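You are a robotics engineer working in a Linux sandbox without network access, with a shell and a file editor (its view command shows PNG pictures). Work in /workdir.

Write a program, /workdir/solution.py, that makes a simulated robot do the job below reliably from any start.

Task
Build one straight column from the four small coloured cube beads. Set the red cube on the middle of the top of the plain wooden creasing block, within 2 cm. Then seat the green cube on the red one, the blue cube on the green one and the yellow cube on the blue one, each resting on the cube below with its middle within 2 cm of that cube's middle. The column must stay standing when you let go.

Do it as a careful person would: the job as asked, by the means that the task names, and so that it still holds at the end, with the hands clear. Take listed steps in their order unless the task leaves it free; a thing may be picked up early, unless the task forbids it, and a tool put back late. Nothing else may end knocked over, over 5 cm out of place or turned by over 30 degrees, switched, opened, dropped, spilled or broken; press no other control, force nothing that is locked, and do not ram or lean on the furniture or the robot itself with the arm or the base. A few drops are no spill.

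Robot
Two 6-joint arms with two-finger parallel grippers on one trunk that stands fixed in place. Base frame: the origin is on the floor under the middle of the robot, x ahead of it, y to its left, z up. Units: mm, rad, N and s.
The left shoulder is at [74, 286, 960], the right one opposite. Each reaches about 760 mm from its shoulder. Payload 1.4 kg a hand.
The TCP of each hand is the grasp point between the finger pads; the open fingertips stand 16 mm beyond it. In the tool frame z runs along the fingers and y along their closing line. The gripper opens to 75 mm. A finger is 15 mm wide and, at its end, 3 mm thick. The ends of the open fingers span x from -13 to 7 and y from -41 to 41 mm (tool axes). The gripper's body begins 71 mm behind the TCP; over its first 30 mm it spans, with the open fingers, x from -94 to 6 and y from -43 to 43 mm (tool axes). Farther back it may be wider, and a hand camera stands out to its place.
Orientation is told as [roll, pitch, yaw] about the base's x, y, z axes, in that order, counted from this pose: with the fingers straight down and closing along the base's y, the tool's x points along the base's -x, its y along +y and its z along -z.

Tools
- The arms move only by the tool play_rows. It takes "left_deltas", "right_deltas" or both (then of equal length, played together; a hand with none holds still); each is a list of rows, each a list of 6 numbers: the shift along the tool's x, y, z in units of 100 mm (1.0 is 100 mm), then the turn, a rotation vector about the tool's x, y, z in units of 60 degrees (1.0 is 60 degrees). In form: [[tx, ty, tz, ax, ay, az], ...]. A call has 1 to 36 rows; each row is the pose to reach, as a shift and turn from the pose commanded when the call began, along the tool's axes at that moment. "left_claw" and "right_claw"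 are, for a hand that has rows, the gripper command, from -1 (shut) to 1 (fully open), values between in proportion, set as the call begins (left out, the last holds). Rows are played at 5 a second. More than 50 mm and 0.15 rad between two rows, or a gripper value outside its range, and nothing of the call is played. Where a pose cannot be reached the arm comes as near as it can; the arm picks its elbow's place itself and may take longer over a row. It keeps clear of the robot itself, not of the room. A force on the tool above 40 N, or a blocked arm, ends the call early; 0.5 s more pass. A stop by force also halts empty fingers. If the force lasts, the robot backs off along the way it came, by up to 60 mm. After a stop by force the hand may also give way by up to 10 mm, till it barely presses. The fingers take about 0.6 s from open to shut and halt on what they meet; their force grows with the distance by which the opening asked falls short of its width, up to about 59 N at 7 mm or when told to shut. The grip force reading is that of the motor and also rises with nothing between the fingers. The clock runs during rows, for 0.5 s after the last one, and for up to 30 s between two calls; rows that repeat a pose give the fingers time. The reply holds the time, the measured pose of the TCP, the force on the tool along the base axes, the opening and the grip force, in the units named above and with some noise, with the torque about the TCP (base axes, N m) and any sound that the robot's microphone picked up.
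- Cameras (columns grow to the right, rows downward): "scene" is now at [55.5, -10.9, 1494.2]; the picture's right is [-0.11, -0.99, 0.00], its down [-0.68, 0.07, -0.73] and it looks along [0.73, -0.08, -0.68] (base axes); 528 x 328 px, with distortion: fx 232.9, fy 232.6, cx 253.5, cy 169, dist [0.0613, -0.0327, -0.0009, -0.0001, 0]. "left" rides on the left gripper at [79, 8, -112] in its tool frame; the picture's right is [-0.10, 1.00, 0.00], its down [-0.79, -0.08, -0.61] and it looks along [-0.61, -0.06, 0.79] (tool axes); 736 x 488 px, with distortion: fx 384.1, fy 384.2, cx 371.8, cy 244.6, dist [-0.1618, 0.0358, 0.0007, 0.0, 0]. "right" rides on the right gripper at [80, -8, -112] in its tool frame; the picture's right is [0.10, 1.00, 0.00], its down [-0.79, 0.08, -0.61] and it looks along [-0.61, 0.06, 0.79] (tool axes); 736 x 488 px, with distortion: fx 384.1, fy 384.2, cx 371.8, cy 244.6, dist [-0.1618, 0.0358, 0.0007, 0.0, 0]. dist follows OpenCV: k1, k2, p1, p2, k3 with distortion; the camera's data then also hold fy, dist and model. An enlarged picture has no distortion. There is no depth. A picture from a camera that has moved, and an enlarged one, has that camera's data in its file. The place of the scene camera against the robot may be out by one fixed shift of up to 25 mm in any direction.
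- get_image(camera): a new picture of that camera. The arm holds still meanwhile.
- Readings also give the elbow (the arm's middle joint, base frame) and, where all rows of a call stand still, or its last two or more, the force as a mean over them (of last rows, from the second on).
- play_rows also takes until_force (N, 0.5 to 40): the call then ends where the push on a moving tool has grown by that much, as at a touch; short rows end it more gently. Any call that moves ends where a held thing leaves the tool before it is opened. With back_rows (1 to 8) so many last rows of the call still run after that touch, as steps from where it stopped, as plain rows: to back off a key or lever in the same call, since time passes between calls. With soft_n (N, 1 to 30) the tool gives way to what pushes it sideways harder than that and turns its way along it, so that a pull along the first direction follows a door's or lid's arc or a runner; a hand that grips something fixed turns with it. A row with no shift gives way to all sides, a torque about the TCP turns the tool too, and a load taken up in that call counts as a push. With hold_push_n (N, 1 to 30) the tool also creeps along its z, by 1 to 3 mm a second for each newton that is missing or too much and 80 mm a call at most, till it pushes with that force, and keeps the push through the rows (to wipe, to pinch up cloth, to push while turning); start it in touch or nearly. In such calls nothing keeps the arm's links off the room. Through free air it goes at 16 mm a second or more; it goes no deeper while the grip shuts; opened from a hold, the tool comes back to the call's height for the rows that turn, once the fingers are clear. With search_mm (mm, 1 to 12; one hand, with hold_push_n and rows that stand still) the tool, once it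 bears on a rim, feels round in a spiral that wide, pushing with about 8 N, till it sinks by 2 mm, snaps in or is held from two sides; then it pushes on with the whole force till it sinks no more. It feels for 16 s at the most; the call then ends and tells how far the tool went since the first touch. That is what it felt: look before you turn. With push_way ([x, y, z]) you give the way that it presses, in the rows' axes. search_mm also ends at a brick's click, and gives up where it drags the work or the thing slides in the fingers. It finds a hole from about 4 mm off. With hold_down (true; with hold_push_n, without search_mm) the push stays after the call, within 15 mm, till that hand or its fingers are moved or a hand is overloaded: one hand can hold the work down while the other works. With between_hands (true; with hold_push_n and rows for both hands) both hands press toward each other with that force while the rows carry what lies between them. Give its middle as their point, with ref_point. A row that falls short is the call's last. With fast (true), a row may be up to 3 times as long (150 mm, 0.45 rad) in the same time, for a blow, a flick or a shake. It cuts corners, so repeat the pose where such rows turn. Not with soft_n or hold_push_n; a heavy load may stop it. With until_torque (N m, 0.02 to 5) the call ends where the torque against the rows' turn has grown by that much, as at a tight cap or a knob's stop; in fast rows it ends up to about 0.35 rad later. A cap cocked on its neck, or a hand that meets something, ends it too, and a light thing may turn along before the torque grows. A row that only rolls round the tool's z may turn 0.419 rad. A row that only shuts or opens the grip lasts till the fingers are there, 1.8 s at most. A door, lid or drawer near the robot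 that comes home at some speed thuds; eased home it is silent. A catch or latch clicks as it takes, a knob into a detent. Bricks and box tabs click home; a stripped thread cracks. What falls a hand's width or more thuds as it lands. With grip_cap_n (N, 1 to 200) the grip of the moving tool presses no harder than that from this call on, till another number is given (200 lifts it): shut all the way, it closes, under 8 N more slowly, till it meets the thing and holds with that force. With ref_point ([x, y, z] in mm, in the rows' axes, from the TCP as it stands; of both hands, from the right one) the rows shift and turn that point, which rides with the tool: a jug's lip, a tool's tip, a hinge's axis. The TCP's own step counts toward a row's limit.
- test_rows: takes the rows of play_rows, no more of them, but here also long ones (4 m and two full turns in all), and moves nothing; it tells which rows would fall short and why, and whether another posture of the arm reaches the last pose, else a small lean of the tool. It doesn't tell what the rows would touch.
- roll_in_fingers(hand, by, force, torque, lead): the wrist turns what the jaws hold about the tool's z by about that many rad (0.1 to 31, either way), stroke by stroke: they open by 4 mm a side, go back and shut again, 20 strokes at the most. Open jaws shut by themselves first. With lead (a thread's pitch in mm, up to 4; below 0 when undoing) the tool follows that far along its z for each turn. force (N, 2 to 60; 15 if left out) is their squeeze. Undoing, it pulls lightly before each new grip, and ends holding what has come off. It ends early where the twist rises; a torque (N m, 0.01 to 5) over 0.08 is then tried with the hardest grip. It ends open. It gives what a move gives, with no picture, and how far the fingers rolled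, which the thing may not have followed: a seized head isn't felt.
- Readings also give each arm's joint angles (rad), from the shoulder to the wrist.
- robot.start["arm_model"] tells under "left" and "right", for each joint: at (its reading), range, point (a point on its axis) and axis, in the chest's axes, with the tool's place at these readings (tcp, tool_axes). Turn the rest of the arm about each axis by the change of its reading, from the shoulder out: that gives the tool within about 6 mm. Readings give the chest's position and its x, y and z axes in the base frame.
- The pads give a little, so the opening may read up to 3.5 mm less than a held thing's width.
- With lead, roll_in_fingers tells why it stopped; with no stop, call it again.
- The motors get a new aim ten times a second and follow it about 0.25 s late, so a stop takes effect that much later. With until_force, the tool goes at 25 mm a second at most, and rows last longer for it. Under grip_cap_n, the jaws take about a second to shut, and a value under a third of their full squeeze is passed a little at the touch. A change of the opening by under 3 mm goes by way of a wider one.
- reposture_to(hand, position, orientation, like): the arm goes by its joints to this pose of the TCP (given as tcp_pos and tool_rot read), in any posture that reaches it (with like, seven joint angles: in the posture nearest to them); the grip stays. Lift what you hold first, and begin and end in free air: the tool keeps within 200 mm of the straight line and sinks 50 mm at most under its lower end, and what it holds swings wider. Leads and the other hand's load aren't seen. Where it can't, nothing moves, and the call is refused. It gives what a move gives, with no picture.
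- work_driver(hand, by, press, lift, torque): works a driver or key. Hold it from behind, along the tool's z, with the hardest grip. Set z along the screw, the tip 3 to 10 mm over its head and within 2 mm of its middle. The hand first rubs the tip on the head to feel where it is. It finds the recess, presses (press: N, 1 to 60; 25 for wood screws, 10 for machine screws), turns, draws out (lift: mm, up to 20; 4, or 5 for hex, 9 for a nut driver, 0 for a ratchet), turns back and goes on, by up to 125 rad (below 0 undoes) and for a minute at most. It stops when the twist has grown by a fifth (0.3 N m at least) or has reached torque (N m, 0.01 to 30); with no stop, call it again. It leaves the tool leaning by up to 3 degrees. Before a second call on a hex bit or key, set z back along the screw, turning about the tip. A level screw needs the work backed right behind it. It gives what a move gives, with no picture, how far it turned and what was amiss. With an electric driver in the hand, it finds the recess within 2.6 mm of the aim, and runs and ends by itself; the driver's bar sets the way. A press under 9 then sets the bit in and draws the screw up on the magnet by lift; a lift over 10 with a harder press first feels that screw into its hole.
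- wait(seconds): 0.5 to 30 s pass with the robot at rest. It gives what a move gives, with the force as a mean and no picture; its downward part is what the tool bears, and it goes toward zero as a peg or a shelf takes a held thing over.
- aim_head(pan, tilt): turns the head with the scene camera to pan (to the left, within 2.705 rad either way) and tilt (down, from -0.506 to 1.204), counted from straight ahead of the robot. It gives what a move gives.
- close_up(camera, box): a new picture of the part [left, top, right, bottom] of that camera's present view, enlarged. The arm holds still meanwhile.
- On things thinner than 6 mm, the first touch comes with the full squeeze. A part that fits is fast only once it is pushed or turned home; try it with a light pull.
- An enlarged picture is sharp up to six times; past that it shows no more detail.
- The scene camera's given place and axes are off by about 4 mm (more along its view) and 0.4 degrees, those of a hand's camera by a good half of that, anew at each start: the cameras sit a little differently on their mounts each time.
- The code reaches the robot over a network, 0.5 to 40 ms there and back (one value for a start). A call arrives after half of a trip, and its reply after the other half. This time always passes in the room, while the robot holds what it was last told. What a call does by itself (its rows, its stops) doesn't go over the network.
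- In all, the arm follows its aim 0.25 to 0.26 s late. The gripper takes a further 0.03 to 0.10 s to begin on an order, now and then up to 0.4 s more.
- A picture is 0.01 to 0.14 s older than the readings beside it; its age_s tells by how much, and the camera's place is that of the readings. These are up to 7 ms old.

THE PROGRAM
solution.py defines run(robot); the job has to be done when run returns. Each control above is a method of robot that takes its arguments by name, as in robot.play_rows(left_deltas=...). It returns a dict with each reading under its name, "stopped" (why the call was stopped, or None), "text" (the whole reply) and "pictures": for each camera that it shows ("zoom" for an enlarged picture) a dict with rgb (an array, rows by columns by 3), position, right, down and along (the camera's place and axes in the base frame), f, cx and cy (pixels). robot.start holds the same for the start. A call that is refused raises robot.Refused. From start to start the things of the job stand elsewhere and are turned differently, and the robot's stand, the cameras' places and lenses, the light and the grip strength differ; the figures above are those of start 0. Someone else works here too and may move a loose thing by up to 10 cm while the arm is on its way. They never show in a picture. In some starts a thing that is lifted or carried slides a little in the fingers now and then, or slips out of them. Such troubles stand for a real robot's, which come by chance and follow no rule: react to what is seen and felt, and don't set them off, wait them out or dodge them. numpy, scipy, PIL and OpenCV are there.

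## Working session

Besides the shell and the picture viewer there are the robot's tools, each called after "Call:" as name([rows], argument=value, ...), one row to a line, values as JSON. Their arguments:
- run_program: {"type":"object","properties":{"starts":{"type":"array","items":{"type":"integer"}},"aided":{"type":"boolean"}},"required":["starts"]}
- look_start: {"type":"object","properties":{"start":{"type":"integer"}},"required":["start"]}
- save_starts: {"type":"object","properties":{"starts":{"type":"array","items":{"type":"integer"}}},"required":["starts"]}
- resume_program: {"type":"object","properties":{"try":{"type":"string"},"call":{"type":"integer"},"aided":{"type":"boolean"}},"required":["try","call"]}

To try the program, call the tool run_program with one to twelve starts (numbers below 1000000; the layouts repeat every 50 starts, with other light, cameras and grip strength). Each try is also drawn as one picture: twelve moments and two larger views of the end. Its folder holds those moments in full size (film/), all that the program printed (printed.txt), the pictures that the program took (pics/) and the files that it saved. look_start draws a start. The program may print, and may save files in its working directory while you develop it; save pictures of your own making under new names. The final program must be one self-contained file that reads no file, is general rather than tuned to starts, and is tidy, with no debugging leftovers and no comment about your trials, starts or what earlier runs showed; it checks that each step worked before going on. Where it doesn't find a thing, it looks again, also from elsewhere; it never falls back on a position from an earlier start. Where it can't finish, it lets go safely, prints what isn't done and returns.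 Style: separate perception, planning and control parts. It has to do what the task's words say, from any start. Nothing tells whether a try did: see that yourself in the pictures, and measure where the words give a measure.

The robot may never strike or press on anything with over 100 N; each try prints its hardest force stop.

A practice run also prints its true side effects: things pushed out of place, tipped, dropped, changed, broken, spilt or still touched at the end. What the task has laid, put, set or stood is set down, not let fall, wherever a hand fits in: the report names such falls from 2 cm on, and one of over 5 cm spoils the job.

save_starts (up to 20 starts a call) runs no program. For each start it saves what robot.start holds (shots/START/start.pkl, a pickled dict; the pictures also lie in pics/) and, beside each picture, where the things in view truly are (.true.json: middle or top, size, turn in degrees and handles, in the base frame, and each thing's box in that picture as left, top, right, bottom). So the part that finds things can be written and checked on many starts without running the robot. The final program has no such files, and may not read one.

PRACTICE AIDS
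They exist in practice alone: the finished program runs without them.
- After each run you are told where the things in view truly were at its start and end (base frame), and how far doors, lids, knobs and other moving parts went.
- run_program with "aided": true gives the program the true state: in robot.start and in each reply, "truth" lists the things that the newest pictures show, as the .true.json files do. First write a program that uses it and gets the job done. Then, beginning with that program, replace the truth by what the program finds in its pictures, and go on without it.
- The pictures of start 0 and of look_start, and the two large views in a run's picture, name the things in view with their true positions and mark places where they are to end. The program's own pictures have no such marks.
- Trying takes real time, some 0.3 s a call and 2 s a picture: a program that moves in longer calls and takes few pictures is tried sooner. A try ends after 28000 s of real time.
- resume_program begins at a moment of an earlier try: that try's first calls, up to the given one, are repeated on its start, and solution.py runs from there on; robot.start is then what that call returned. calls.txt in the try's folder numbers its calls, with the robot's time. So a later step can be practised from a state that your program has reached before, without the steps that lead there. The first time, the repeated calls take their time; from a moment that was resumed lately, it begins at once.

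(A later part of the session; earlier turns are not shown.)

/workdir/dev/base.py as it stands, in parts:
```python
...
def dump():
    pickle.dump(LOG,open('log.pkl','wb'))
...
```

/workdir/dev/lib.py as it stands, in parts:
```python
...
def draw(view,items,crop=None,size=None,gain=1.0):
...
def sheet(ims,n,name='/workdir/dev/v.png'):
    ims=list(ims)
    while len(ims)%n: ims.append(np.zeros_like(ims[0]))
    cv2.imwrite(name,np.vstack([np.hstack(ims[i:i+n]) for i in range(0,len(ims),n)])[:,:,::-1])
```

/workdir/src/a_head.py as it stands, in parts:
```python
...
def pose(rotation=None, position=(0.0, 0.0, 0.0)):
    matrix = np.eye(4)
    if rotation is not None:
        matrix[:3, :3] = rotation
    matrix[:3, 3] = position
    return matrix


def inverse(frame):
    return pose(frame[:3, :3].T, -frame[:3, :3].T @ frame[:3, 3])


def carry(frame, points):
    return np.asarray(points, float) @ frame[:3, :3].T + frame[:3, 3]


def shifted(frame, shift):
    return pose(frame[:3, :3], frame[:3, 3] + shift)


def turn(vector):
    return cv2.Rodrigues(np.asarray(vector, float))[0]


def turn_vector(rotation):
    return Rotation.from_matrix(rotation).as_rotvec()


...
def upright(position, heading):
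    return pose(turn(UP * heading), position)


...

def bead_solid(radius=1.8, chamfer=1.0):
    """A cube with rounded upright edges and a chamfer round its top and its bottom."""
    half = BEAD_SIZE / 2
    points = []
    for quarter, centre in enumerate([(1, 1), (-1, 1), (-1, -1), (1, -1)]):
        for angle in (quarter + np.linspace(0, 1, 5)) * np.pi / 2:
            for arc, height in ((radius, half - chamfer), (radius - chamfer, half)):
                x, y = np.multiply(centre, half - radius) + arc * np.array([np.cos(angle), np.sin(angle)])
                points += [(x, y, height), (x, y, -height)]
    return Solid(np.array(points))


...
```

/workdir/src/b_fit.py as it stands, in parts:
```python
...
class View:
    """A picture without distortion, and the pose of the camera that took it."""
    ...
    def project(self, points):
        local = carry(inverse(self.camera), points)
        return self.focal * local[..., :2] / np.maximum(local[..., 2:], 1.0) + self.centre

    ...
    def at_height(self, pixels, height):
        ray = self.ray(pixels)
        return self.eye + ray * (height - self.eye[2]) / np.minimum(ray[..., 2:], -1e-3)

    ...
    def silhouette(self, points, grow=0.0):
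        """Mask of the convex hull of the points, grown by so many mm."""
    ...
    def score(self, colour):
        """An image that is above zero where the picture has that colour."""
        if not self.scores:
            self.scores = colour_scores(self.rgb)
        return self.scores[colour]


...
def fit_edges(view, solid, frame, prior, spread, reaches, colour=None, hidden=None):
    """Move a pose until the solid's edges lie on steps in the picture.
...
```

```bash
cd /workdir && cat dev/base.py dev/lib.py dev/t1.py dev/an5.py dev/e6.py
```

```text
import numpy as np, cv2, pickle
from scipy.spatial.transform import Rotation as Rot
R0=np.diag([-1.,1.,-1.])
def rot_of(rpy): return Rot.from_euler('xyz',rpy).as_matrix()@R0
def rpy_of(R): return Rot.from_matrix(R@R0).as_euler('xyz')
def tool_rot(yaw,pitch): return Rot.from_euler('z',yaw).as_matrix()@Rot.from_euler('y',-pitch).as_matrix()@R0
LOG=[]
class Arm:
    def __init__(s,robot,side):
        s.robot=robot;s.side=side;s.last=robot.start
        s.p=np.array(robot.start[side+'_tcp_pos']);s.R=rot_of(robot.start[side+'_tool_rot'])
    def rows(s,p,R,step=25.,ang=0.1,hold=0):
        d=s.R.T@(np.array(p)-s.p);w=Rot.from_matrix(s.R.T@R).as_rotvec()
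        n=int(max(1,np.ceil(np.linalg.norm(d)/step),np.ceil(np.linalg.norm(w)/ang)))
        n=min(n,36-hold)
        rows=[list(d*k/n/100)+list(w*k/n/(np.pi/3)) for k in range(1,n+1)]
        return [[float(x) for x in r] for r in rows+[rows[-1]]*hold]
    def play(s,rows,claw=None,**kw):
        a={s.side+'_deltas':rows}
        if claw is not None:a[s.side+'_claw']=claw
        r=s.robot.play_rows(**a,**kw)
        l=np.array(rows[-1]);s.p=s.p+s.R@l[:3]*100;s.R=s.R@Rot.from_rotvec(l[3:]*np.pi/3).as_matrix();s.last=r
        return r
    def go(s,p,R=None,claw=None,step=25.,hold=0,tag='',**kw):
        if R is None:R=s.R
        r=s.play(s.rows(p,R,step,hold=hold),claw,**kw)
        s.show(tag)
        return r
    def show(s,tag=''):
        r=s.last
        e=np.array(r[s.side+'_tcp_pos'])-s.p;ew=Rot.from_matrix(rot_of(r[s.side+'_tool_rot'])@s.R.T).as_rotvec()
        print(f"{tag} t={r['time_s']} {s.side} cmd {np.round(s.p,1)} err {np.round(e,1)} rot {np.round(np.degrees(ew),1)} F {r[s.side+'_contact_force']} gap {r[s.side+'_finger_gap']} q {r[s.side+'_joint angles']} stop {r['stopped']} pics {list(r.get('pictures',{}))}")
def keep(name,r):
    LOG.append((name,r));return r
def dump():
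    pickle.dump(LOG,open('log.pkl','wb'))
class Kin:
    def __init__(s,start,side):
        m=start['arm_model'][side];k=[0,1,3,4,5,6]
        A=np.array(start['chest axes']).T;c=np.array(start['chest position'])
        A=np.eye(3);c=np.array([0,0,960.])
        s.at=np.array(m['at'])[k];s.lim=np.array(m['range'])[k]
        s.pt=np.array(m['point'])[k]@A.T+c;ax=np.array(m['axis'])[k]@A.T;s.ax=ax/np.linalg.norm(ax,axis=1)[:,None]
        s.p0=A@np.array(m['tcp'])+c;s.R0=Rot.from_matrix(A@np.array(m['tool_axes']).T).as_matrix()
    def fk(s,q):
        R=np.eye(3);t=np.zeros(3);P=[];Ax=[]
        for i in range(6):
            P.append(R@s.pt[i]+t);Ax.append(R@s.ax[i])
            Ri=cv2.Rodrigues(s.ax[i]*(q[i]-s.at[i]))[0]
            t=t+R@(s.pt[i]-Ri@s.pt[i]);R=R@Ri
        p=R@s.p0+t;P=np.array(P);Ax=np.array(Ax)
        return p,R@s.R0,np.vstack([np.cross(Ax,p-P).T,Ax.T])
    def ik(s,p,R,q):
        q=np.array(q,float)
        for _ in range(50):
            pp,RR,J=s.fk(q)
            e=np.r_[(p-pp)/300,cv2.Rodrigues(R@RR.T)[0].ravel()];J[:3]/=300
            if np.abs(e).max()<1e-6:break
            d=np.linalg.solve(J.T@J+1e-6*np.eye(6),J.T@e);q=np.clip(q+d*min(1,0.3/np.abs(d).max()),*s.lim.T)
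        return q,np.abs(e).max()
def qread(r,side): return np.array(r[side+'_joint angles'])[[0,1,3,4,5,6]]
def proj(p,X):
    R=np.array([p['right'],p['down'],p['along']]);Km=np.array([[p['f'],0,p['cx']],[0,p.get('fy',p['f']),p['cy']],[0,0,1]])
    return cv2.projectPoints(((np.array(X,float)-p['position'])@R.T).reshape(-1,3),np.zeros(3),np.zeros(3),Km,np.array(p.get('dist',np.zeros(5))))[0].reshape(-1,2)
import glob,pickle,sys,time
exec(''.join(open(f).read() for f in sorted(glob.glob('/workdir/src/*.py'))))
np.set_printoptions(linewidth=200,suppress=True,precision=2)
def draw(view,items,crop=None,size=None,gain=1.0):
    k=2;im=cv2.resize(np.clip(view.rgb*gain,0,255).astype(np.uint8),None,fx=k,fy=k,interpolation=cv2.INTER_CUBIC)
    for solid,T in items:
        e,o=solid.edges_seen_from(carry(inverse(T),view.eye),False)
        for a,b in (view.project(carry(T,e))+.5)*k-.5:
            cv2.line(im,tuple((a*16).astype(int)),tuple((b*16).astype(int)),(0,255,255),1,cv2.LINE_AA,4)
    if crop:
        c=np.mean([view.project(carry(T,s.points.mean(0))) for s,T in items],0)*k
        im=cv2.getRectSubPix(im,(crop*k,crop*k),(float(c[0]),float(c[1])))
    if size: im=cv2.resize(im,size,interpolation=cv2.INTER_AREA)
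    return im
def sheet(ims,n,name='/workdir/dev/v.png'):
    ims=list(ims)
    while len(ims)%n: ims.append(np.zeros_like(ims[0]))
    cv2.imwrite(name,np.vstack([np.hstack(ims[i:i+n]) for i in range(0,len(ims),n)])[:,:,::-1])
from lib import *
data=[]
for d in sorted(glob.glob('runs/008*')):
    for n,r in pickle.load(open(d+'/log.pkl','rb')):
        if n=='bead': data.append((View(r['pictures']['zoom']),r['colour'],r['bead']))
fits=[]
for v,c,b in data:
    m=(v.score(c)>0).astype(np.uint8);n,l,st,cc=cv2.connectedComponentsWithStats(m);k=1+st[1:,4].argmax()
    ray=v.ray(cc[k]);dist=v.focal*np.sqrt(144*.95*np.abs(ray).sum()/st[k,4])
    T=upright(v.eye+ray*dist,np.radians(b['yaw']));sp=[30,30,30,.08,.08,.3]
    f=fit_edges(v,BEAD,T,T,sp,[25,15,8,5],c);g=fit_edges(v,BEAD,f.pose,T,sp,[6,4,3,2.5,2.5]);fits.append((g.pose,T,sp))
def ev(B): 
    return np.mean([fit_edges(v,B,f,T,sp,[5,3,2.5,2.5]).support for (v,c,b),(f,T,sp) in zip(data,fits)])
for r in (1.4,1.6,1.8,2.0,2.2): print(r,[round(ev(bead_solid(r,c)),3) for c in (0.7,0.8,0.9,1.0,1.1,1.2)])
import sys,glob,json;sys.path.insert(0,'dev')
from base import *
def mosaic(tiles,f=900.):
    cs=np.array([[(-t['cx'])/t['f'],(-t['cy'])/t['f'],(t['rgb'].shape[1]-1-t['cx'])/t['f'],(t['rgb'].shape[0]-1-t['cy'])/t['f']] for t in tiles])*f
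    lo=cs[:,:2].min(0);hi=cs[:,2:].max(0);W,H=(hi-lo).astype(int);out=np.zeros((H,W,3),np.uint8)
    for t in tiles:
        k=f/t['f'];M=np.array([[k,0,-lo[0]-k*t['cx']],[0,k,-lo[1]-k*t['cy']]])
        cv2.warpAffine(t['rgb'],M,(W,H),dst=out,flags=cv2.INTER_LINEAR,borderMode=cv2.BORDER_TRANSPARENT)
    d=dict(tiles[0]);d.update(rgb=out,f=f,cx=-lo[0],cy=-lo[1]);return d
if __name__=='__main__':
  ims=[]
  for s in [4,14,21,36]:
    log=pickle.load(open(f'runs/007_start{s}/log.pkl','rb'))
    tiles=[r['pictures']['zoom'] for n,r in log if n=='tile'];m=mosaic(tiles);print([t['f'] for t in tiles],m['rgb'].shape)
    d=dict(log)
    ims.append(np.hstack([cv2.resize(m['rgb'],(900,420))]+[cv2.resize(d[c]['pictures'][c]['rgb'],(560,420)) for c in('left','right')]))
  cv2.imwrite('dev/v.png',np.vstack(ims)[:,:,::-1])
def score(rgb,c):
    L=np.log(cv2.GaussianBlur(rgb.astype(np.float32),(0,0),1)+12);a=L[...,0]-L[...,1];b=L[...,1]-L[...,2]
    return {'red':np.minimum(.75*a-b,a)-.2,'green':np.minimum(-a,b)-.05,'blue':np.minimum(-b-.1,-a+.1),'yellow':np.minimum(b-3*np.abs(a),1)-.25}[c]
def run(robot):
    L=Arm(robot,'left');R=Arm(robot,'right')
    keep('start',robot.start)
    for A,sg in ((L,1),(R,-1)):
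        A.play(A.rows([A.p[0],A.p[1],1000],A.R,step=40))
        A.play(A.rows([340,sg*400,990],tool_rot(-sg*0.75,0.45),step=40))
    robot.aim_head(pan=0.0,tilt=1.0)
    T=robot.get_image(camera='scene')['truth'];T=T['things'] if isinstance(T,dict) else T
    beads=[t for t in T if t['name']=='bead'];blk=[t for t in T if t['name']=='creasing block'][0]
    for c,b in zip(['red','green','blue','yellow'],beads):
        X=np.array(b['centre']);d=X[:2]-[60,-300];az=np.arctan2(d[1],d[0]);rad=np.hypot(*d)
        yaw=az+(np.radians(b['yaw'])-az+np.pi/4)%(np.pi/2)-np.pi/4
        pit=max(0.4,(rad-480)/250)
        if pit>0.6: yaw=az
        Rr=tool_rot(yaw,pit)
        R.play(R.rows(X+[0,0,150],Rr,step=40),claw=1)
        for h in (70,42):
            R.play(R.rows(X+[0,0,h]-Rr@[3,0,12],Rr,step=15),claw=1 if h==70 else -0.2)
            r=keep('full',robot.get_image(camera='right'));p=r['pictures']['right']
            if h==70: keep('tips',robot.close_up(camera='right',box=[240,100,500,272]))
            u=proj(p,X)[0];m=(score(p['rgb'],c)>0).astype(np.uint8)
            n,l,st,cc=cv2.connectedComponentsWithStats(m)
            ks=[k for k in range(1,n) if 100<st[k,4]<2500]
            if not ks: print('none',c);continue
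            k=min(ks,key=lambda k:np.linalg.norm(cc[k]-u));x,y=cc[k];y=max(y,41)
            r=robot.close_up(camera='right',box=[int(x-61),int(y-40),int(x+61),int(y+41)]);r['bead']=b;r['colour']=c;keep('bead',r)
        R.play(R.rows(R.p+[0,0,110],Rr,step=40))
    X=np.array(blk['centre']);d=X[:2]-[60,-300];az=np.arctan2(d[1],d[0]);y0=az+(np.radians(blk['yaw'])-az+np.pi/2)%np.pi-np.pi/2
    for yaw,pit,back in((y0,0.85,40),(az,0.4,0),(az+0.6,0.4,0)):
        Rr=tool_rot(yaw,pit);off=-back*np.array([np.cos(yaw),np.sin(yaw),0])
        R.play(R.rows(X+off+[0,0,150],Rr,step=40),claw=1)
        R.play(R.rows(X+off+[0,0,75],Rr,step=15))
        r=robot.close_up(camera='right',box=[210,0,530,212]);r['block']=blk;keep('block',r)
        R.play(R.rows(X+off+[0,0,150],Rr,step=40))
    dump()
```

```bash
cd /workdir && cat > dev/t1.py <<'EOF'
from lib import *
data=[]
for d in sorted(glob.glob('runs/008*')):
    for n,r in pickle.load(open(d+'/log.pkl','rb')):
        if n=='bead': data.append((View(r['pictures']['zoom']),r['colour'],r['bead']))
fits=[]
BEAD=bead_solid(2.0,1.2)
for v,c,b in data:
    m=(v.score(c)>0).astype(np.uint8);n,l,st,cc=cv2.connectedComponentsWithStats(m);k=1+st[1:,4].argmax()
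    ray=v.ray(cc[k]);dist=v.focal*np.sqrt(144*.95*np.abs(ray).sum()/st[k,4])
    T=upright(v.eye+ray*dist,np.radians(b['yaw']));sp=[30,30,30,.08,.08,.3]
    f=fit_edges(v,BEAD,T,T,sp,[25,15,8,5],c);g=fit_edges(v,BEAD,f.pose,T,sp,[6,4,3,2.5,2.5]);fits.append((g.pose,T,sp))
def ev(B): 
    return np.mean([fit_edges(v,B,f,T,sp,[5,3,2.5,2.5]).support for (v,c,b),(f,T,sp) in zip(data,fits)])
for r in (1.8,1.9,2.0,2.1,2.2): print(r,[round(ev(bead_solid(r,c)),3) for c in (1.1,1.15,1.2,1.25,1.3,1.4)])
sheet([draw(v,[(BEAD,f[0])],crop=300,size=(300,300)) for (v,c,b),f in zip(data,fits)],6)
EOF
rm -f dev/v.png; PYTHONPATH=dev python3 dev/t1.py; cat shots/0/pics/000_scene.true.json | head -c 3000
```

```text
{"time_s": 0.0, "things": [{"name": "bead", "centre": [416.0, -156.0, 746.0], "size": [12.0, 12.0, 12.0], "yaw": -24.0, "tilt": 0, "foot_top_z": [740.0, 752.0]}, {"name": "creasing block", "centre": [464.0, -261.0, 752.0], "size": [85.0, 34.0, 24.0], "yaw": 138.0, "tilt": 0, "foot_top_z": [740.0, 764.0], "box": [302, 225, 318, 249]}, {"name": "bead", "centre": [673.0, -86.0, 746.0], "size": [12.0, 12.0, 12.0], "yaw": -69.0, "tilt": 0, "foot_top_z": [740.0, 752.0]}, {"name": "bead", "centre": [550.0, -220.0, 746.0], "size": [12.0, 12.0, 12.0], "yaw": 102.0, "tilt": 0, "foot_top_z": [740.0, 752.0]}, {"name": "bead", "centre": [715.0, -163.0, 746.0], "size": [12.0, 12.0, 12.0], "yaw": -126.0, "tilt": 0, "foot_top_z": [740.0, 752.0]}, {"name": "rubber stamp", "centre": [570.0, 1.0, 777.0], "size": [60.0, 30.0, 74.0], "yaw": -82.0, "tilt": 0, "foot_top_z": [740.0, 814.0], "box": [231, 211, 245, 219]}]}Traceback (most recent call last):
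  File "/workdir/dev/t1.py", line 1, in <module>
    from lib import *
  File "/workdir/dev/lib.py", line 2, in <module>
    exec(''.join(open(f).read() for f in sorted(glob.glob('/workdir/src/*.py'))))
    ~~~~^^^^^^^^^^^^^^^^^^^^^^^^^^^^^^^^^^^^^^^^^^^^^^^^^^^^^^^^^^^^^^^^^^^^^^^^^
  File "<string>", line 12, in <module>
ModuleNotFoundError: No module named 'cv2'
```

View /workdir/dev/v.png

```text
The path /workdir/dev/v.png does not exist. Please provide a valid path.
```

```bash
cd /workdir && echo $PYTHONPATH; python3 dev/t1.py
```

```text
1.8 [np.float64(0.843), np.float64(0.893), np.float64(0.901), np.float64(0.858), np.float64(0.776), np.float64(0.637)]
1.9 [np.float64(0.851), np.float64(0.904), np.float64(0.916), np.float64(0.877), np.float64(0.797), np.float64(0.657)]
2.0 [np.float64(0.842), np.float64(0.908), np.float64(0.924), np.float64(0.891), np.float64(0.811), np.float64(0.67)]
2.1 [np.float64(0.825), np.float64(0.892), np.float64(0.922), np.float64(0.895), np.float64(0.818), np.float64(0.677)]
2.2 [np.float64(0.815), np.float64(0.881), np.float64(0.909), np.float64(0.89), np.float64(0.818), np.float64(0.681)]
```

View /workdir/dev/v.png

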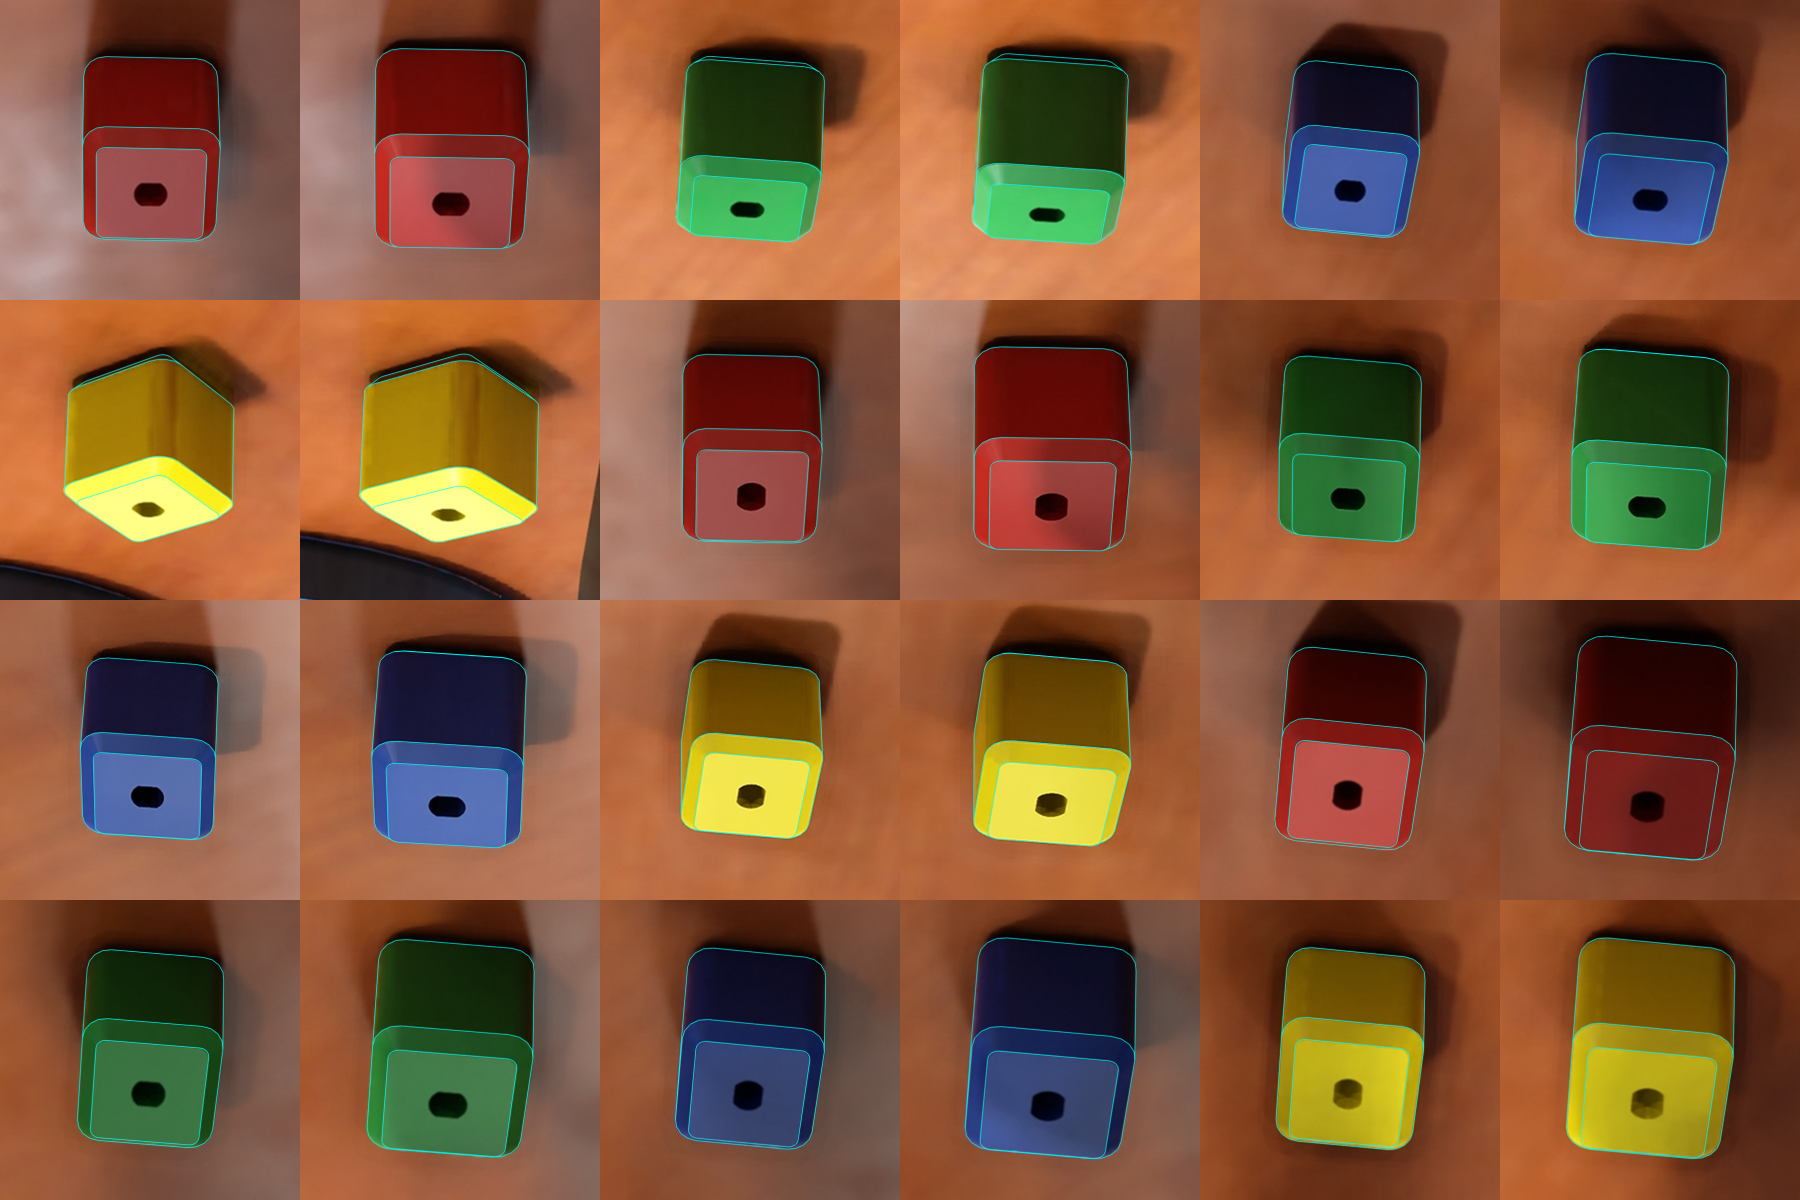

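```bash
cd /workdir && sed -i 's/def bead_solid(radius=1.8, chamfer=1.0)/def bead_solid(radius=2.0, chamfer=1.2)/' src/a_head.py && cat > dev/t2.py <<'EOF'
from lib import *
data=[]
for d in sorted(glob.glob('runs/008*')):
    for n,r in pickle.load(open(d+'/log.pkl','rb')):
        if n=='block': data.append((View(r['pictures']['zoom']),r['block']))
sheet([v.rgb.astype(np.uint8) for v,b in data],3)
for v,b in data: print(b)
EOF
rm -f dev/v.png; python3 dev/t2.py
```

```text
{'name': 'creasing block', 'centre': [464.0, -261.0, 752.0], 'size': [85.0, 34.0, 24.0], 'yaw': 138.0, 'tilt': 0, 'foot_top_z': [740.0, 764.0]}
{'name': 'creasing block', 'centre': [464.0, -261.0, 752.0], 'size': [85.0, 34.0, 24.0], 'yaw': 138.0, 'tilt': 0, 'foot_top_z': [740.0, 764.0]}
{'name': 'creasing block', 'centre': [464.0, -261.0, 752.0], 'size': [85.0, 34.0, 24.0], 'yaw': 138.0, 'tilt': 0, 'foot_top_z': [740.0, 764.0]}
{'name': 'creasing block', 'centre': [519.0, -228.0, 752.0], 'size': [85.0, 34.0, 24.0], 'yaw': 21.0, 'tilt': 0, 'foot_top_z': [740.0, 764.0]}
{'name': 'creasing block', 'centre': [519.0, -228.0, 752.0], 'size': [85.0, 34.0, 24.0], 'yaw': 21.0, 'tilt': 0, 'foot_top_z': [740.0, 764.0]}
{'name': 'creasing block', 'centre': [519.0, -228.0, 752.0], 'size': [85.0, 34.0, 24.0], 'yaw': 21.0, 'tilt': 0, 'foot_top_z': [740.0, 764.0]}
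{'name': 'creasing block', 'centre': [424.0, -228.0, 752.0], 'size': [85.0, 34.0, 24.0], 'yaw': 72.0, 'tilt': 0, 'foot_top_z': [740.0, 764.0]}
{'name': 'creasing block', 'centre': [424.0, -228.0, 752.0], 'size': [85.0, 34.0, 24.0], 'yaw': 72.0, 'tilt': 0, 'foot_top_z': [740.0, 764.0]}
{'name': 'creasing block', 'centre': [424.0, -228.0, 752.0], 'size': [85.0, 34.0, 24.0], 'yaw': 72.0, 'tilt': 0, 'foot_top_z': [740.0, 764.0]}
```

View /workdir/dev/v.png

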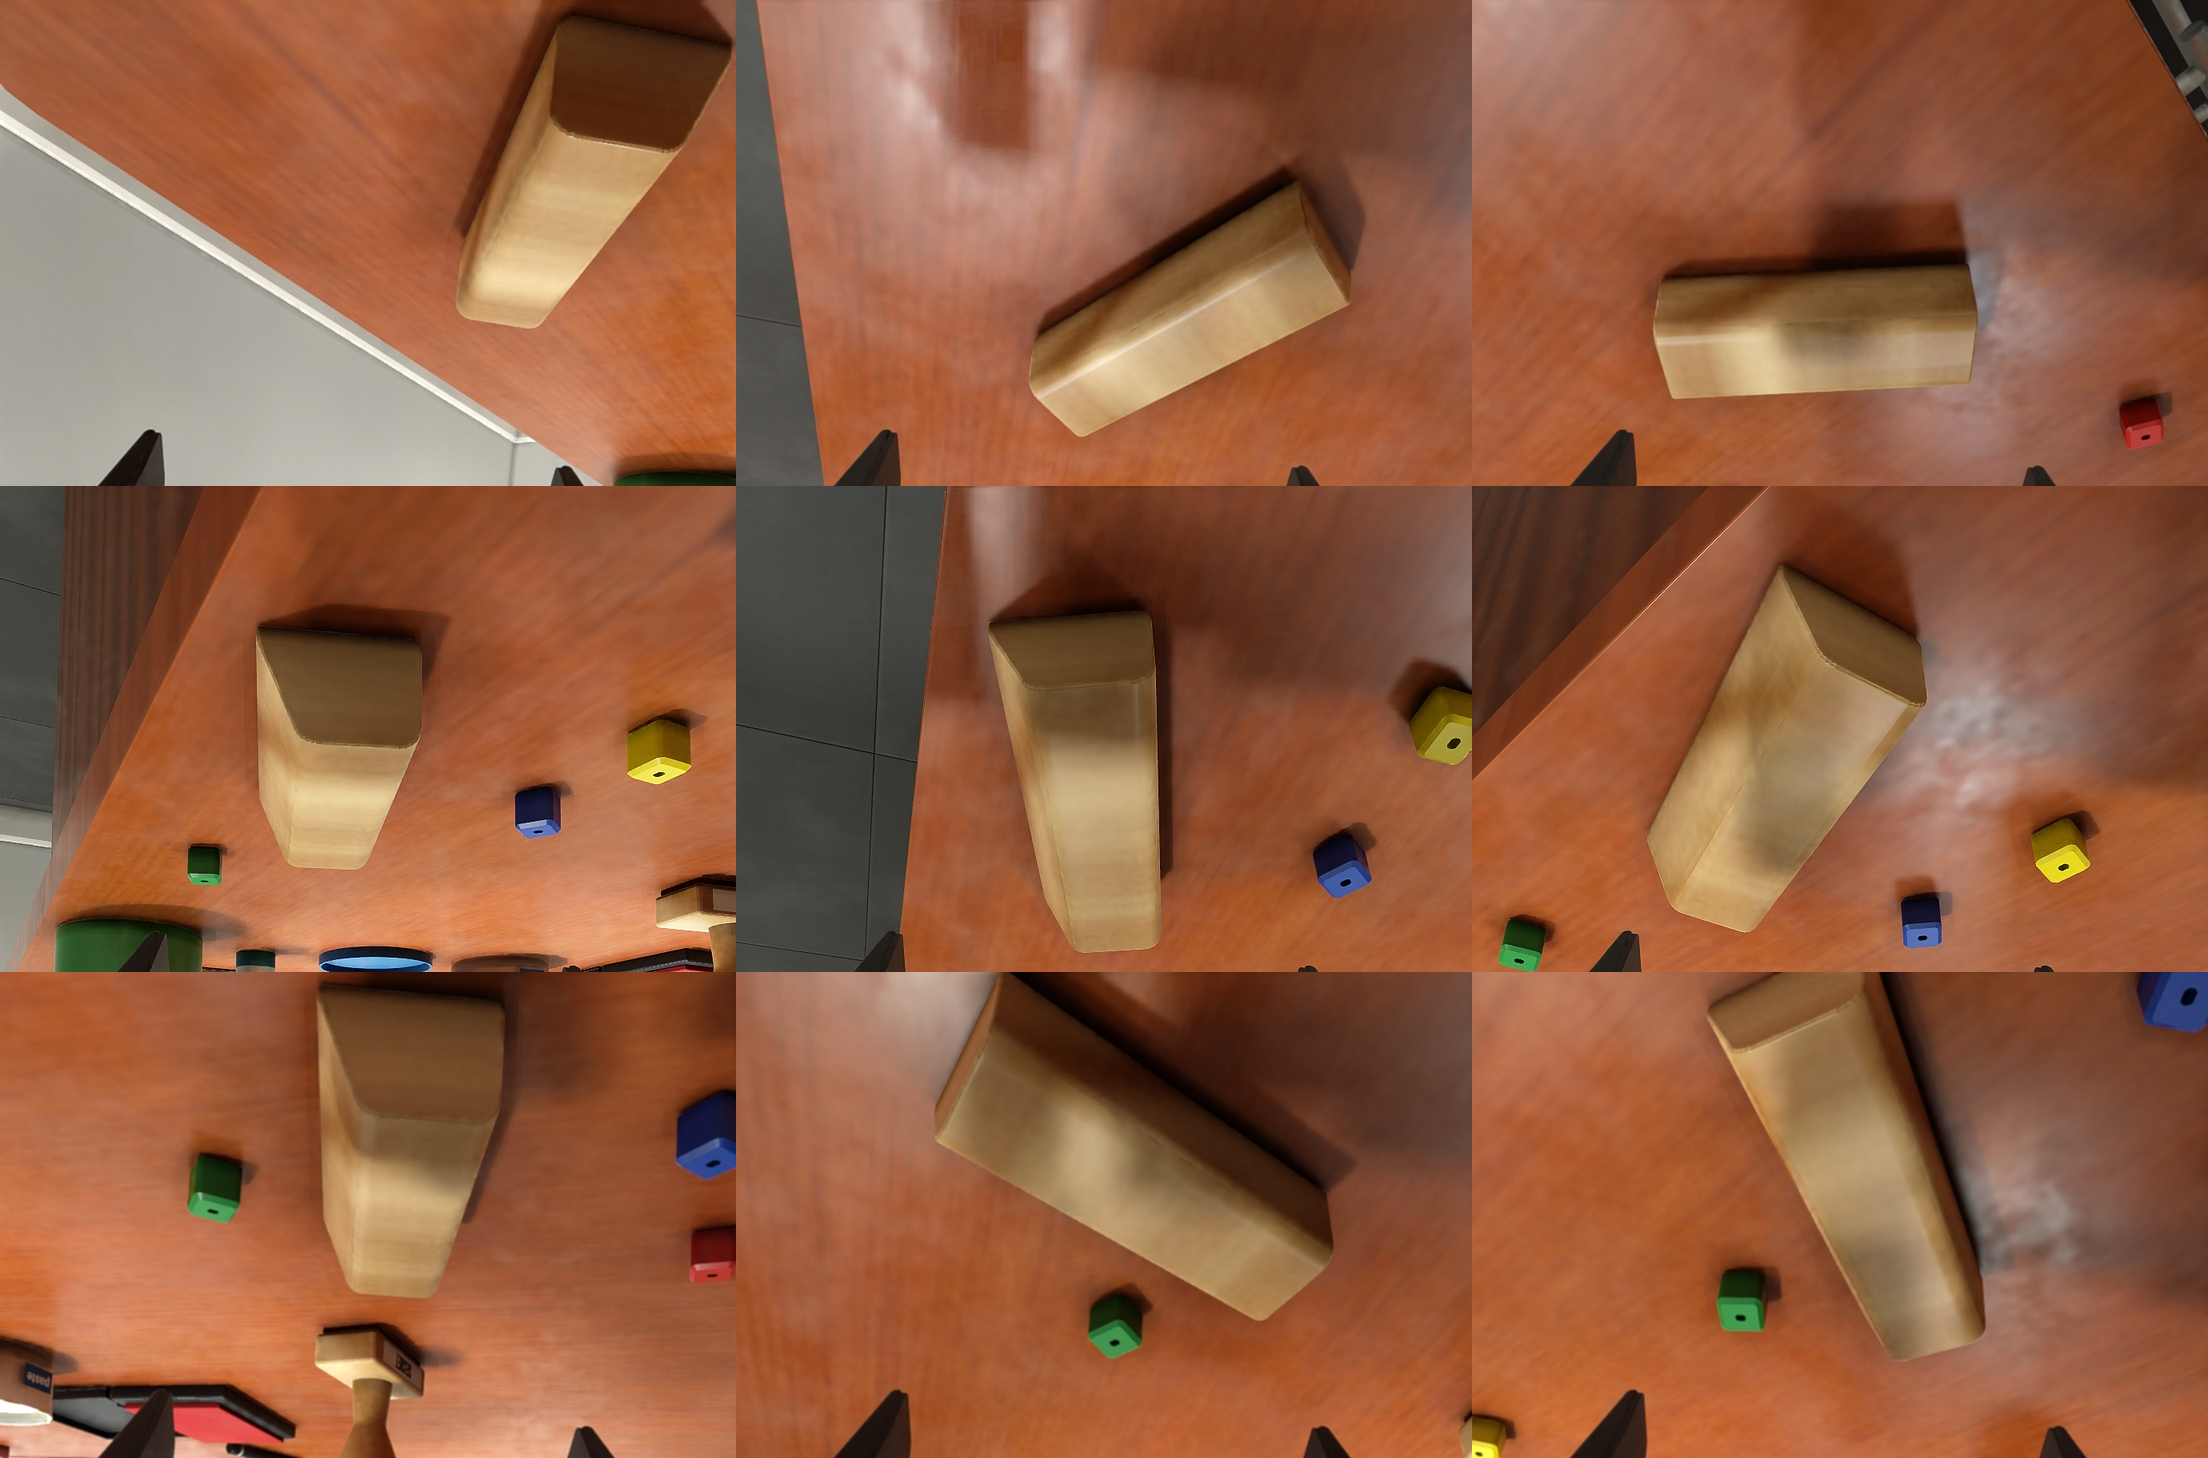

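```bash
cd /workdir && cat > dev/t2.py <<'EOF'
from lib import *
data=[]
for d in sorted(glob.glob('runs/008*')):
    for n,r in pickle.load(open(d+'/log.pkl','rb')):
        if n=='block': data.append((View(r['pictures']['zoom']),r['block']))
fits=[]
for v,b in data:
    m=(v.score('wood')>0).astype(np.uint8);n,l,st,cc=cv2.connectedComponentsWithStats(m);k=1+st[1:,4].argmax()
    best=None
    for flip in (0,np.pi):
        h=np.radians(b['yaw'])+flip
        T=upright(np.array(b['centre'])+[0,0,12]-turn(UP*h)@[0,6,0],h)
        for it in range(3):
            ys,xs=np.nonzero(v.silhouette(carry(T,BLOCK.points)))
            T=shifted(T,v.at_height(cc[k],752)-v.at_height([xs.mean(),ys.mean()],752))
        sp=[20,20,20,.06,.06,.3]
        f=fit_edges(v,BLOCK,T,T,sp,[25,15,8,5],'wood');g=fit_edges(v,BLOCK,f.pose,T,sp,[6,4,3,2.5,2.5])
        print(flip,round(f.support,2),round(g.support,2),g.pose[:3,3]-T[:3,3],np.degrees(turn_vector(g.pose[:3,:3]@T[:3,:3].T)))
        if best is None or g.support>best[0].support: best=(g,T,sp)
    fits.append(best)
pickle.dump([(g.pose,T,sp) for g,T,sp in fits],open('dev/blockfits.pkl','wb'))
ims=[]
for i in (0,3,6):
    v=data[i][0];T=fits[i][0].pose
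    e=carry(inverse(T),v.eye);x=42.5*np.sign(e[0])
    yy,zz=np.meshgrid(np.arange(-18,28,1/16),np.arange(3,-27.5,-1/16))
    g=v.project(carry(T,np.stack([yy*0+x,yy,zz],-1))).astype(np.float32)
    im=np.clip(cv2.remap(v.rgb,g,None,cv2.INTER_CUBIC)*1.5,0,255).astype(np.uint8)
    for y in range(-15,28,5):
        for z in range(0,-26,-4): cv2.circle(im,((y+18)*16,(3-z)*16),2,(0,255,255),-1)
    ims.append(im)
sheet([draw(v,[(BLOCK,f[0].pose)],size=(736,488)) for (v,b),f in zip(data,fits)]+ims,3)
EOF
rm -f dev/v.png; python3 dev/t2.py
```

```text
0 0.02 0.02 [ 2.09  1.71 -0.79] [-0.22 -0.01  4.29]
3.141592653589793 0.02 0.02 [-2.68  1.6   1.59] [-0.38 -0.35  2.6 ]
0 0.3 0.36 [ 2.27  1.04 -1.4 ] [-3.46  0.78 -3.72]
3.141592653589793 0.63 0.63 [-3.25 -2.49  6.34] [-0.48  2.94  6.92]
0 0.33 0.43 [-3.52  0.33  3.57] [-2.5   5.41  1.18]
3.141592653589793 0.89 0.7 [-5.01  0.03  4.42] [-2.12 -2.43  3.61]
0 0.58 0.43 [-33.36 -12.09  15.58] [-3.85  0.38  4.7 ]
3.141592653589793 0.75 0.65 [-20.25  -7.8    8.77] [-3.43 -3.5   0.36]
0 0.08 0.09 [ 3.36 -0.69 -2.89] [-1.22 -0.94 -7.56]
3.141592653589793 0.16 0.15 [ 0.68  0.45 -3.47] [-4.44  2.94 -9.78]
0 0.48 0.4 [-13.2  -14.36  25.13] [ 0.52 13.94  7.58]
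3.141592653589793 0.81 0.65 [-4.03  0.36  1.11] [-1.76 -4.46  1.55]
0 0.53 0.42 [ -9.31 -16.94   6.2 ] [-11.62  -2.7    4.57]
3.141592653589793 0.49 0.43 [-2.96 -4.81 -3.41] [-5.3  -1.77  0.43]
0 0.28 0.25 [ 9.69 -0.46 -4.25] [-4.13  2.63  4.21]
3.141592653589793 0.54 0.46 [-1.4   0.39 -6.05] [ 0.37 -6.58  2.58]
0 0.45 0.52 [-4.51 -0.07 -2.94] [3.53 4.12 2.5 ]
3.141592653589793 0.68 0.44 [ 2.31 -2.02 -4.01] [ 2.67 -1.07  1.24]
```

View /workdir/dev/v.png

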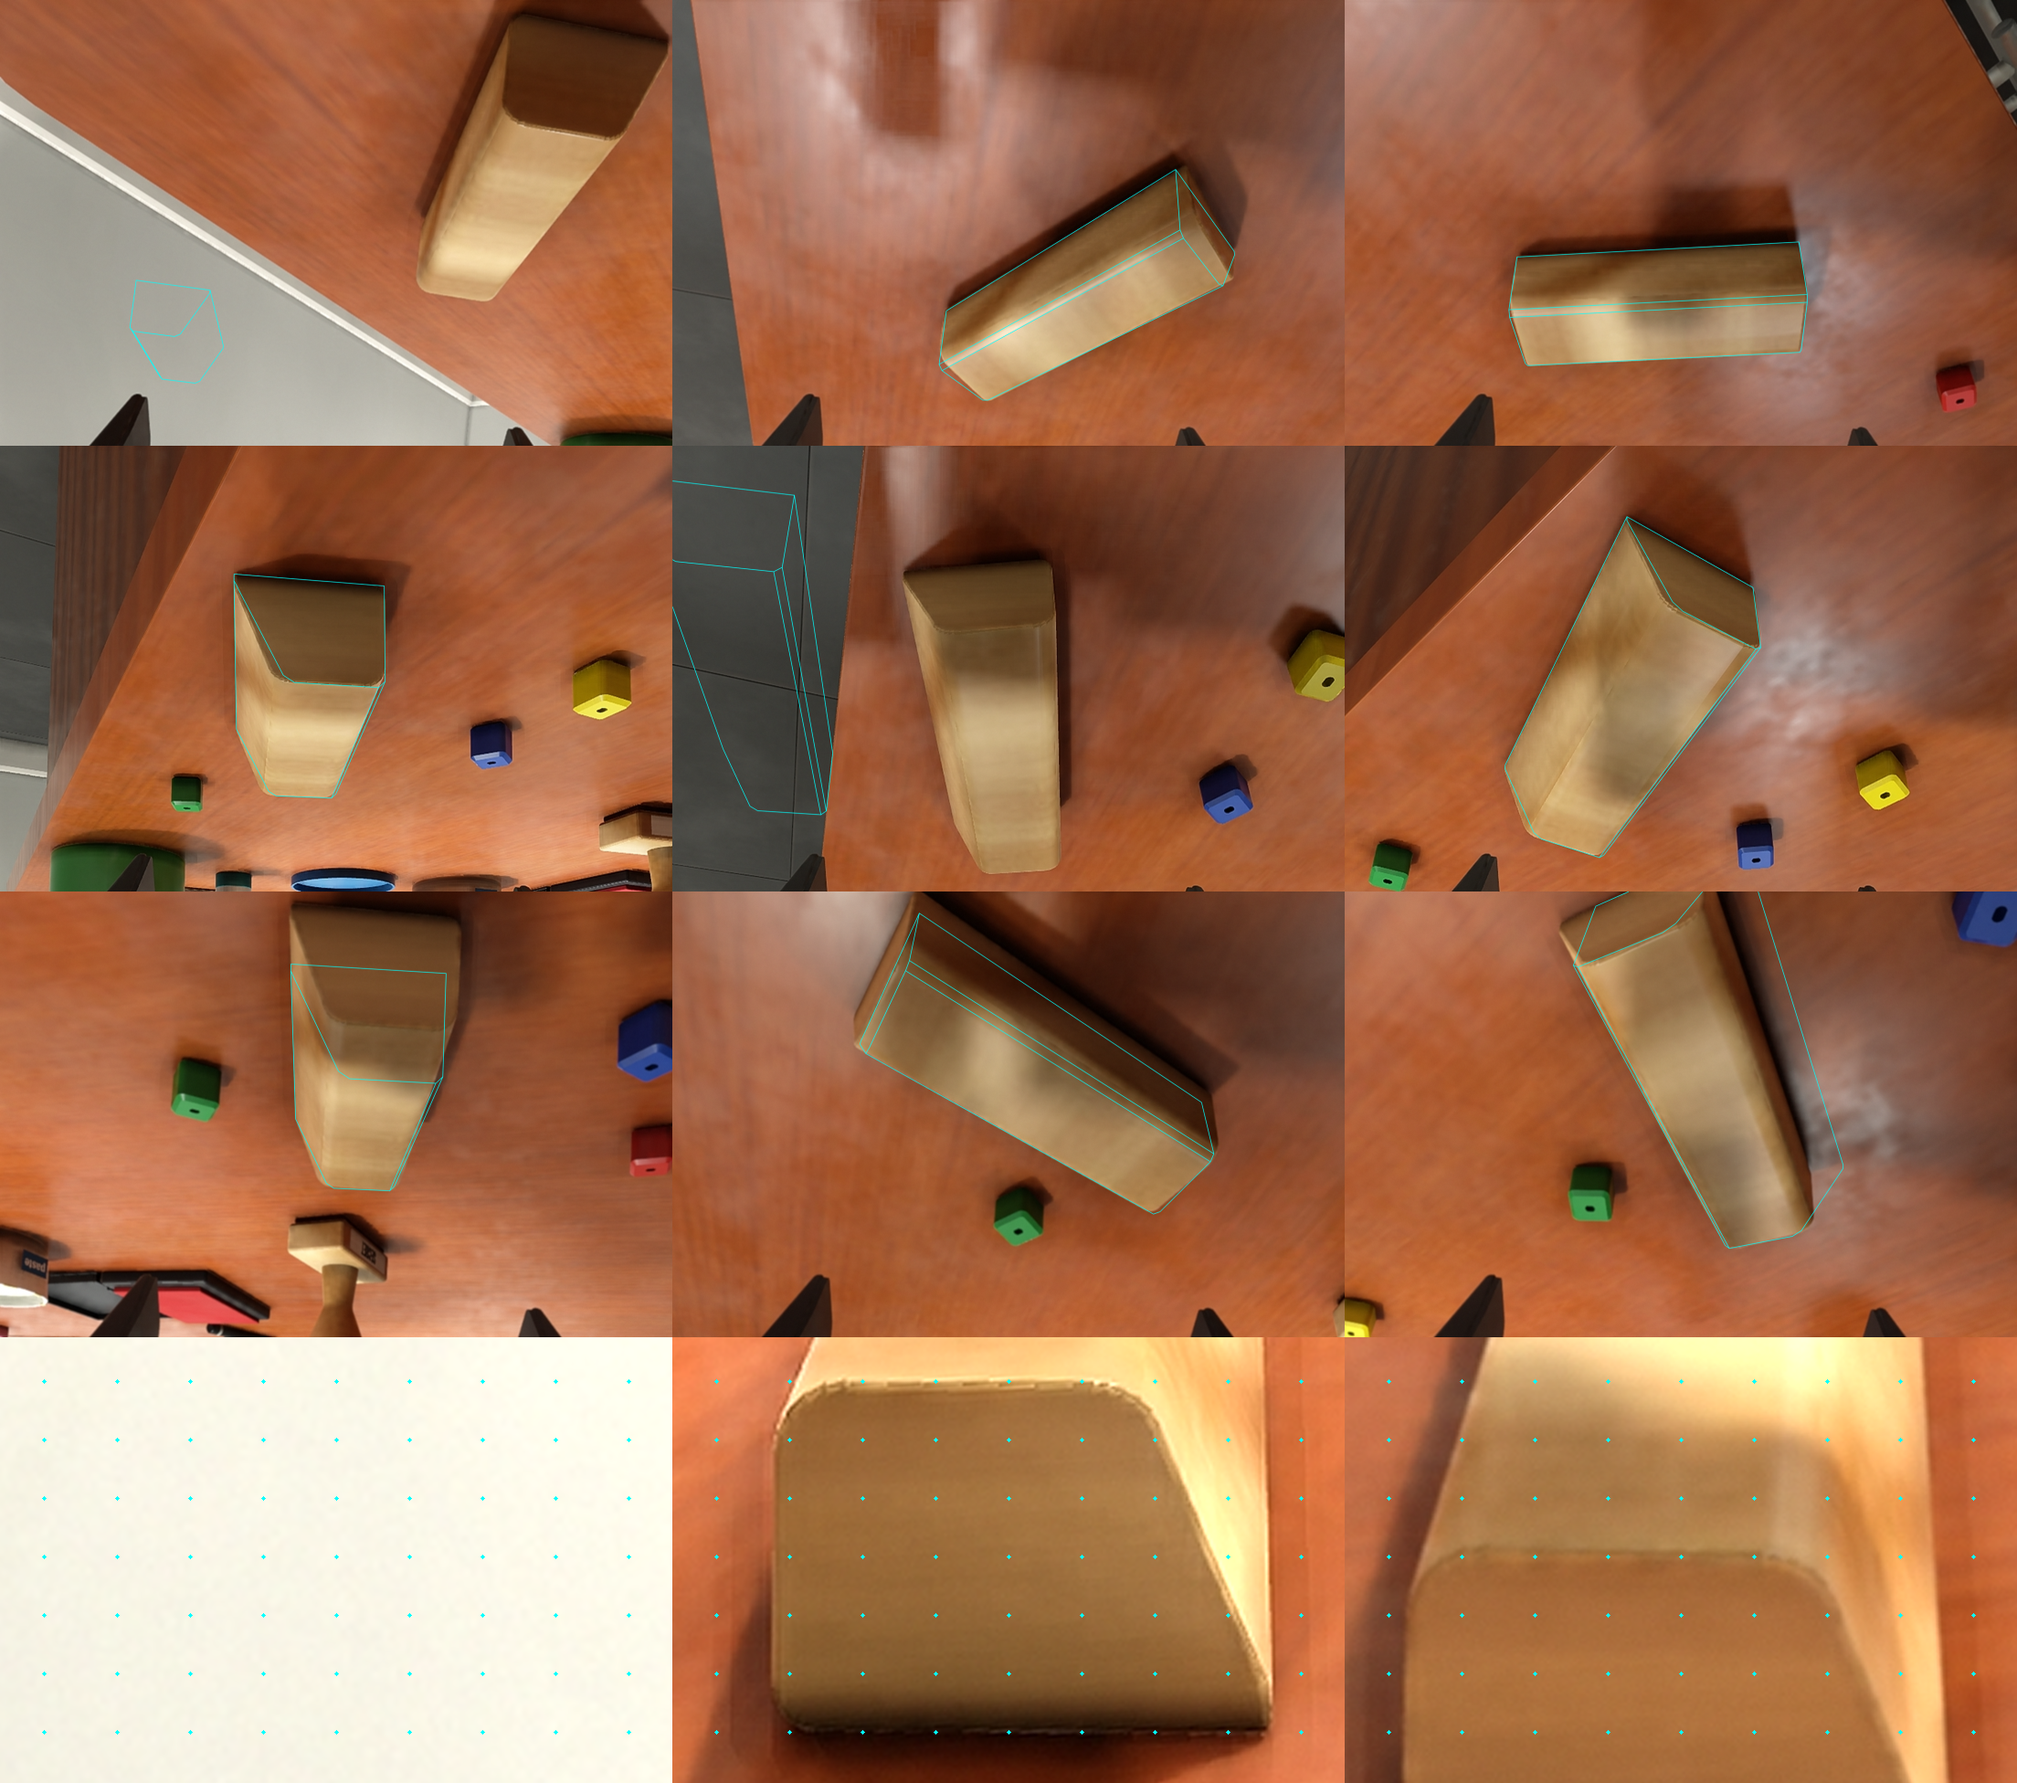

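```bash
cd /workdir && cat > dev/t3.py <<'EOF'
from lib import *
ims=[]
for d in sorted(glob.glob('runs/008*')):
    log=pickle.load(open(d+'/log.pkl','rb'))
    t=[r for n,r in log if n=='tips'][:2]
    for r in t:
        ims.append(np.clip((r['pictures']['zoom']['rgb']/255.)**.6*255,0,255).astype(np.uint8))
    f=[r for n,r in log if n=='full'][1]
    ims.append(cv2.resize(f['pictures']['right']['rgb'],ims[-1].shape[1::-1]))
sheet(ims,3)
print({k:v for k,v in r['pictures']['zoom'].items() if k!='rgb'})
print({k:v for k,v in f['pictures']['right'].items() if k!='rgb'})
print(log[0][1].keys())
print(log[0][1]['text'])
EOF
rm -f dev/v.png; python3 dev/t3.py; cp dev/v.png dev/v2.png; python3 dev/an5.py
```

```text
{'position': array([ 404.6, -313.2,  905.4]), 'right': array([-0.82,  0.58, -0.05]), 'down': array([0.25, 0.43, 0.87]), 'along': array([ 0.52,  0.7 , -0.49]), 'f': 1040.6, 'cx': 373.3, 'cy': 410.1, 'age_s': 0.038}
{'position': array([ 230.7, -180.2,  874.1]), 'right': array([-0.19,  0.98, -0.03]), 'down': array([0.47, 0.12, 0.87]), 'along': array([ 0.86,  0.15, -0.48]), 'f': 384.1, 'cx': 371.8, 'cy': 244.6, 'fy': 384.2, 'dist': array([-0.16,  0.04,  0.  ,  0.  ,  0.  ]), 'model': 'radial', 'age_s': 0.048}
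dict_keys(['stopped', 'text', 'time_s', 'left_tcp_pos', 'left_tool_rot', 'left_contact_force', 'left_ft_torque', 'left_finger_gap', 'left_grip_force', 'left_joint angles', 'left_elbow', 'right_tcp_pos', 'right_tool_rot', 'right_contact_force', 'right_ft_torque', 'right_finger_gap', 'right_grip_force', 'right_joint angles', 'right_elbow', 'chest position', 'chest axes', 'head pan, tilt', 'truth', 'pictures', 'arm_model'])
time_s: 0.0
left_tcp_pos: [274.0, -6.4, 922.1]
left_tool_rot: [-0.002, -0.01, -0.003]
left_contact_force: [0.2, 0.2, -0.1]
left_ft_torque: [-0.03, 0.0, -0.02]
left_finger_gap: 75.0
left_grip_force: 0.1
left_joint angles: [0.874, 0.506, 0.0, 1.419, 1.21, 1.578, 0.869]
left_elbow: [155.2, 188.6, 1191.2]
right_tcp_pos: [257.0, -298.2, 1006.1]
right_tool_rot: [0.005, 0.0, 0.002]
right_contact_force: [-0.5, -0.5, -0.5]
right_ft_torque: [0.0, 0.01, -0.01]
right_finger_gap: 75.0
right_grip_force: 0.0
right_joint angles: [0.005, -0.113, 0.0, 1.829, 1.426, 1.566, 0.003]
right_elbow: [50.5, -298.9, 1218.9]
chest position: [0.4, 0.1, 960.0]
chest axes: [[1.0, 0.0, 0.0], [0.0, 1.0, 0.0], [0.0, 0.0, 1.0]]
head pan, tilt: [-0.901, 1.201]
[907.8, 907.8, 912.2, 912.2] (579, 1028, 3)
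[910.6, 910.6, 909.6, 909.6] (579, 1028, 3)
[911.3, 911.3, 916.0, 916.0] (579, 1026, 3)
[910.5, 910.5, 914.8, 914.8] (579, 1026, 3)
```

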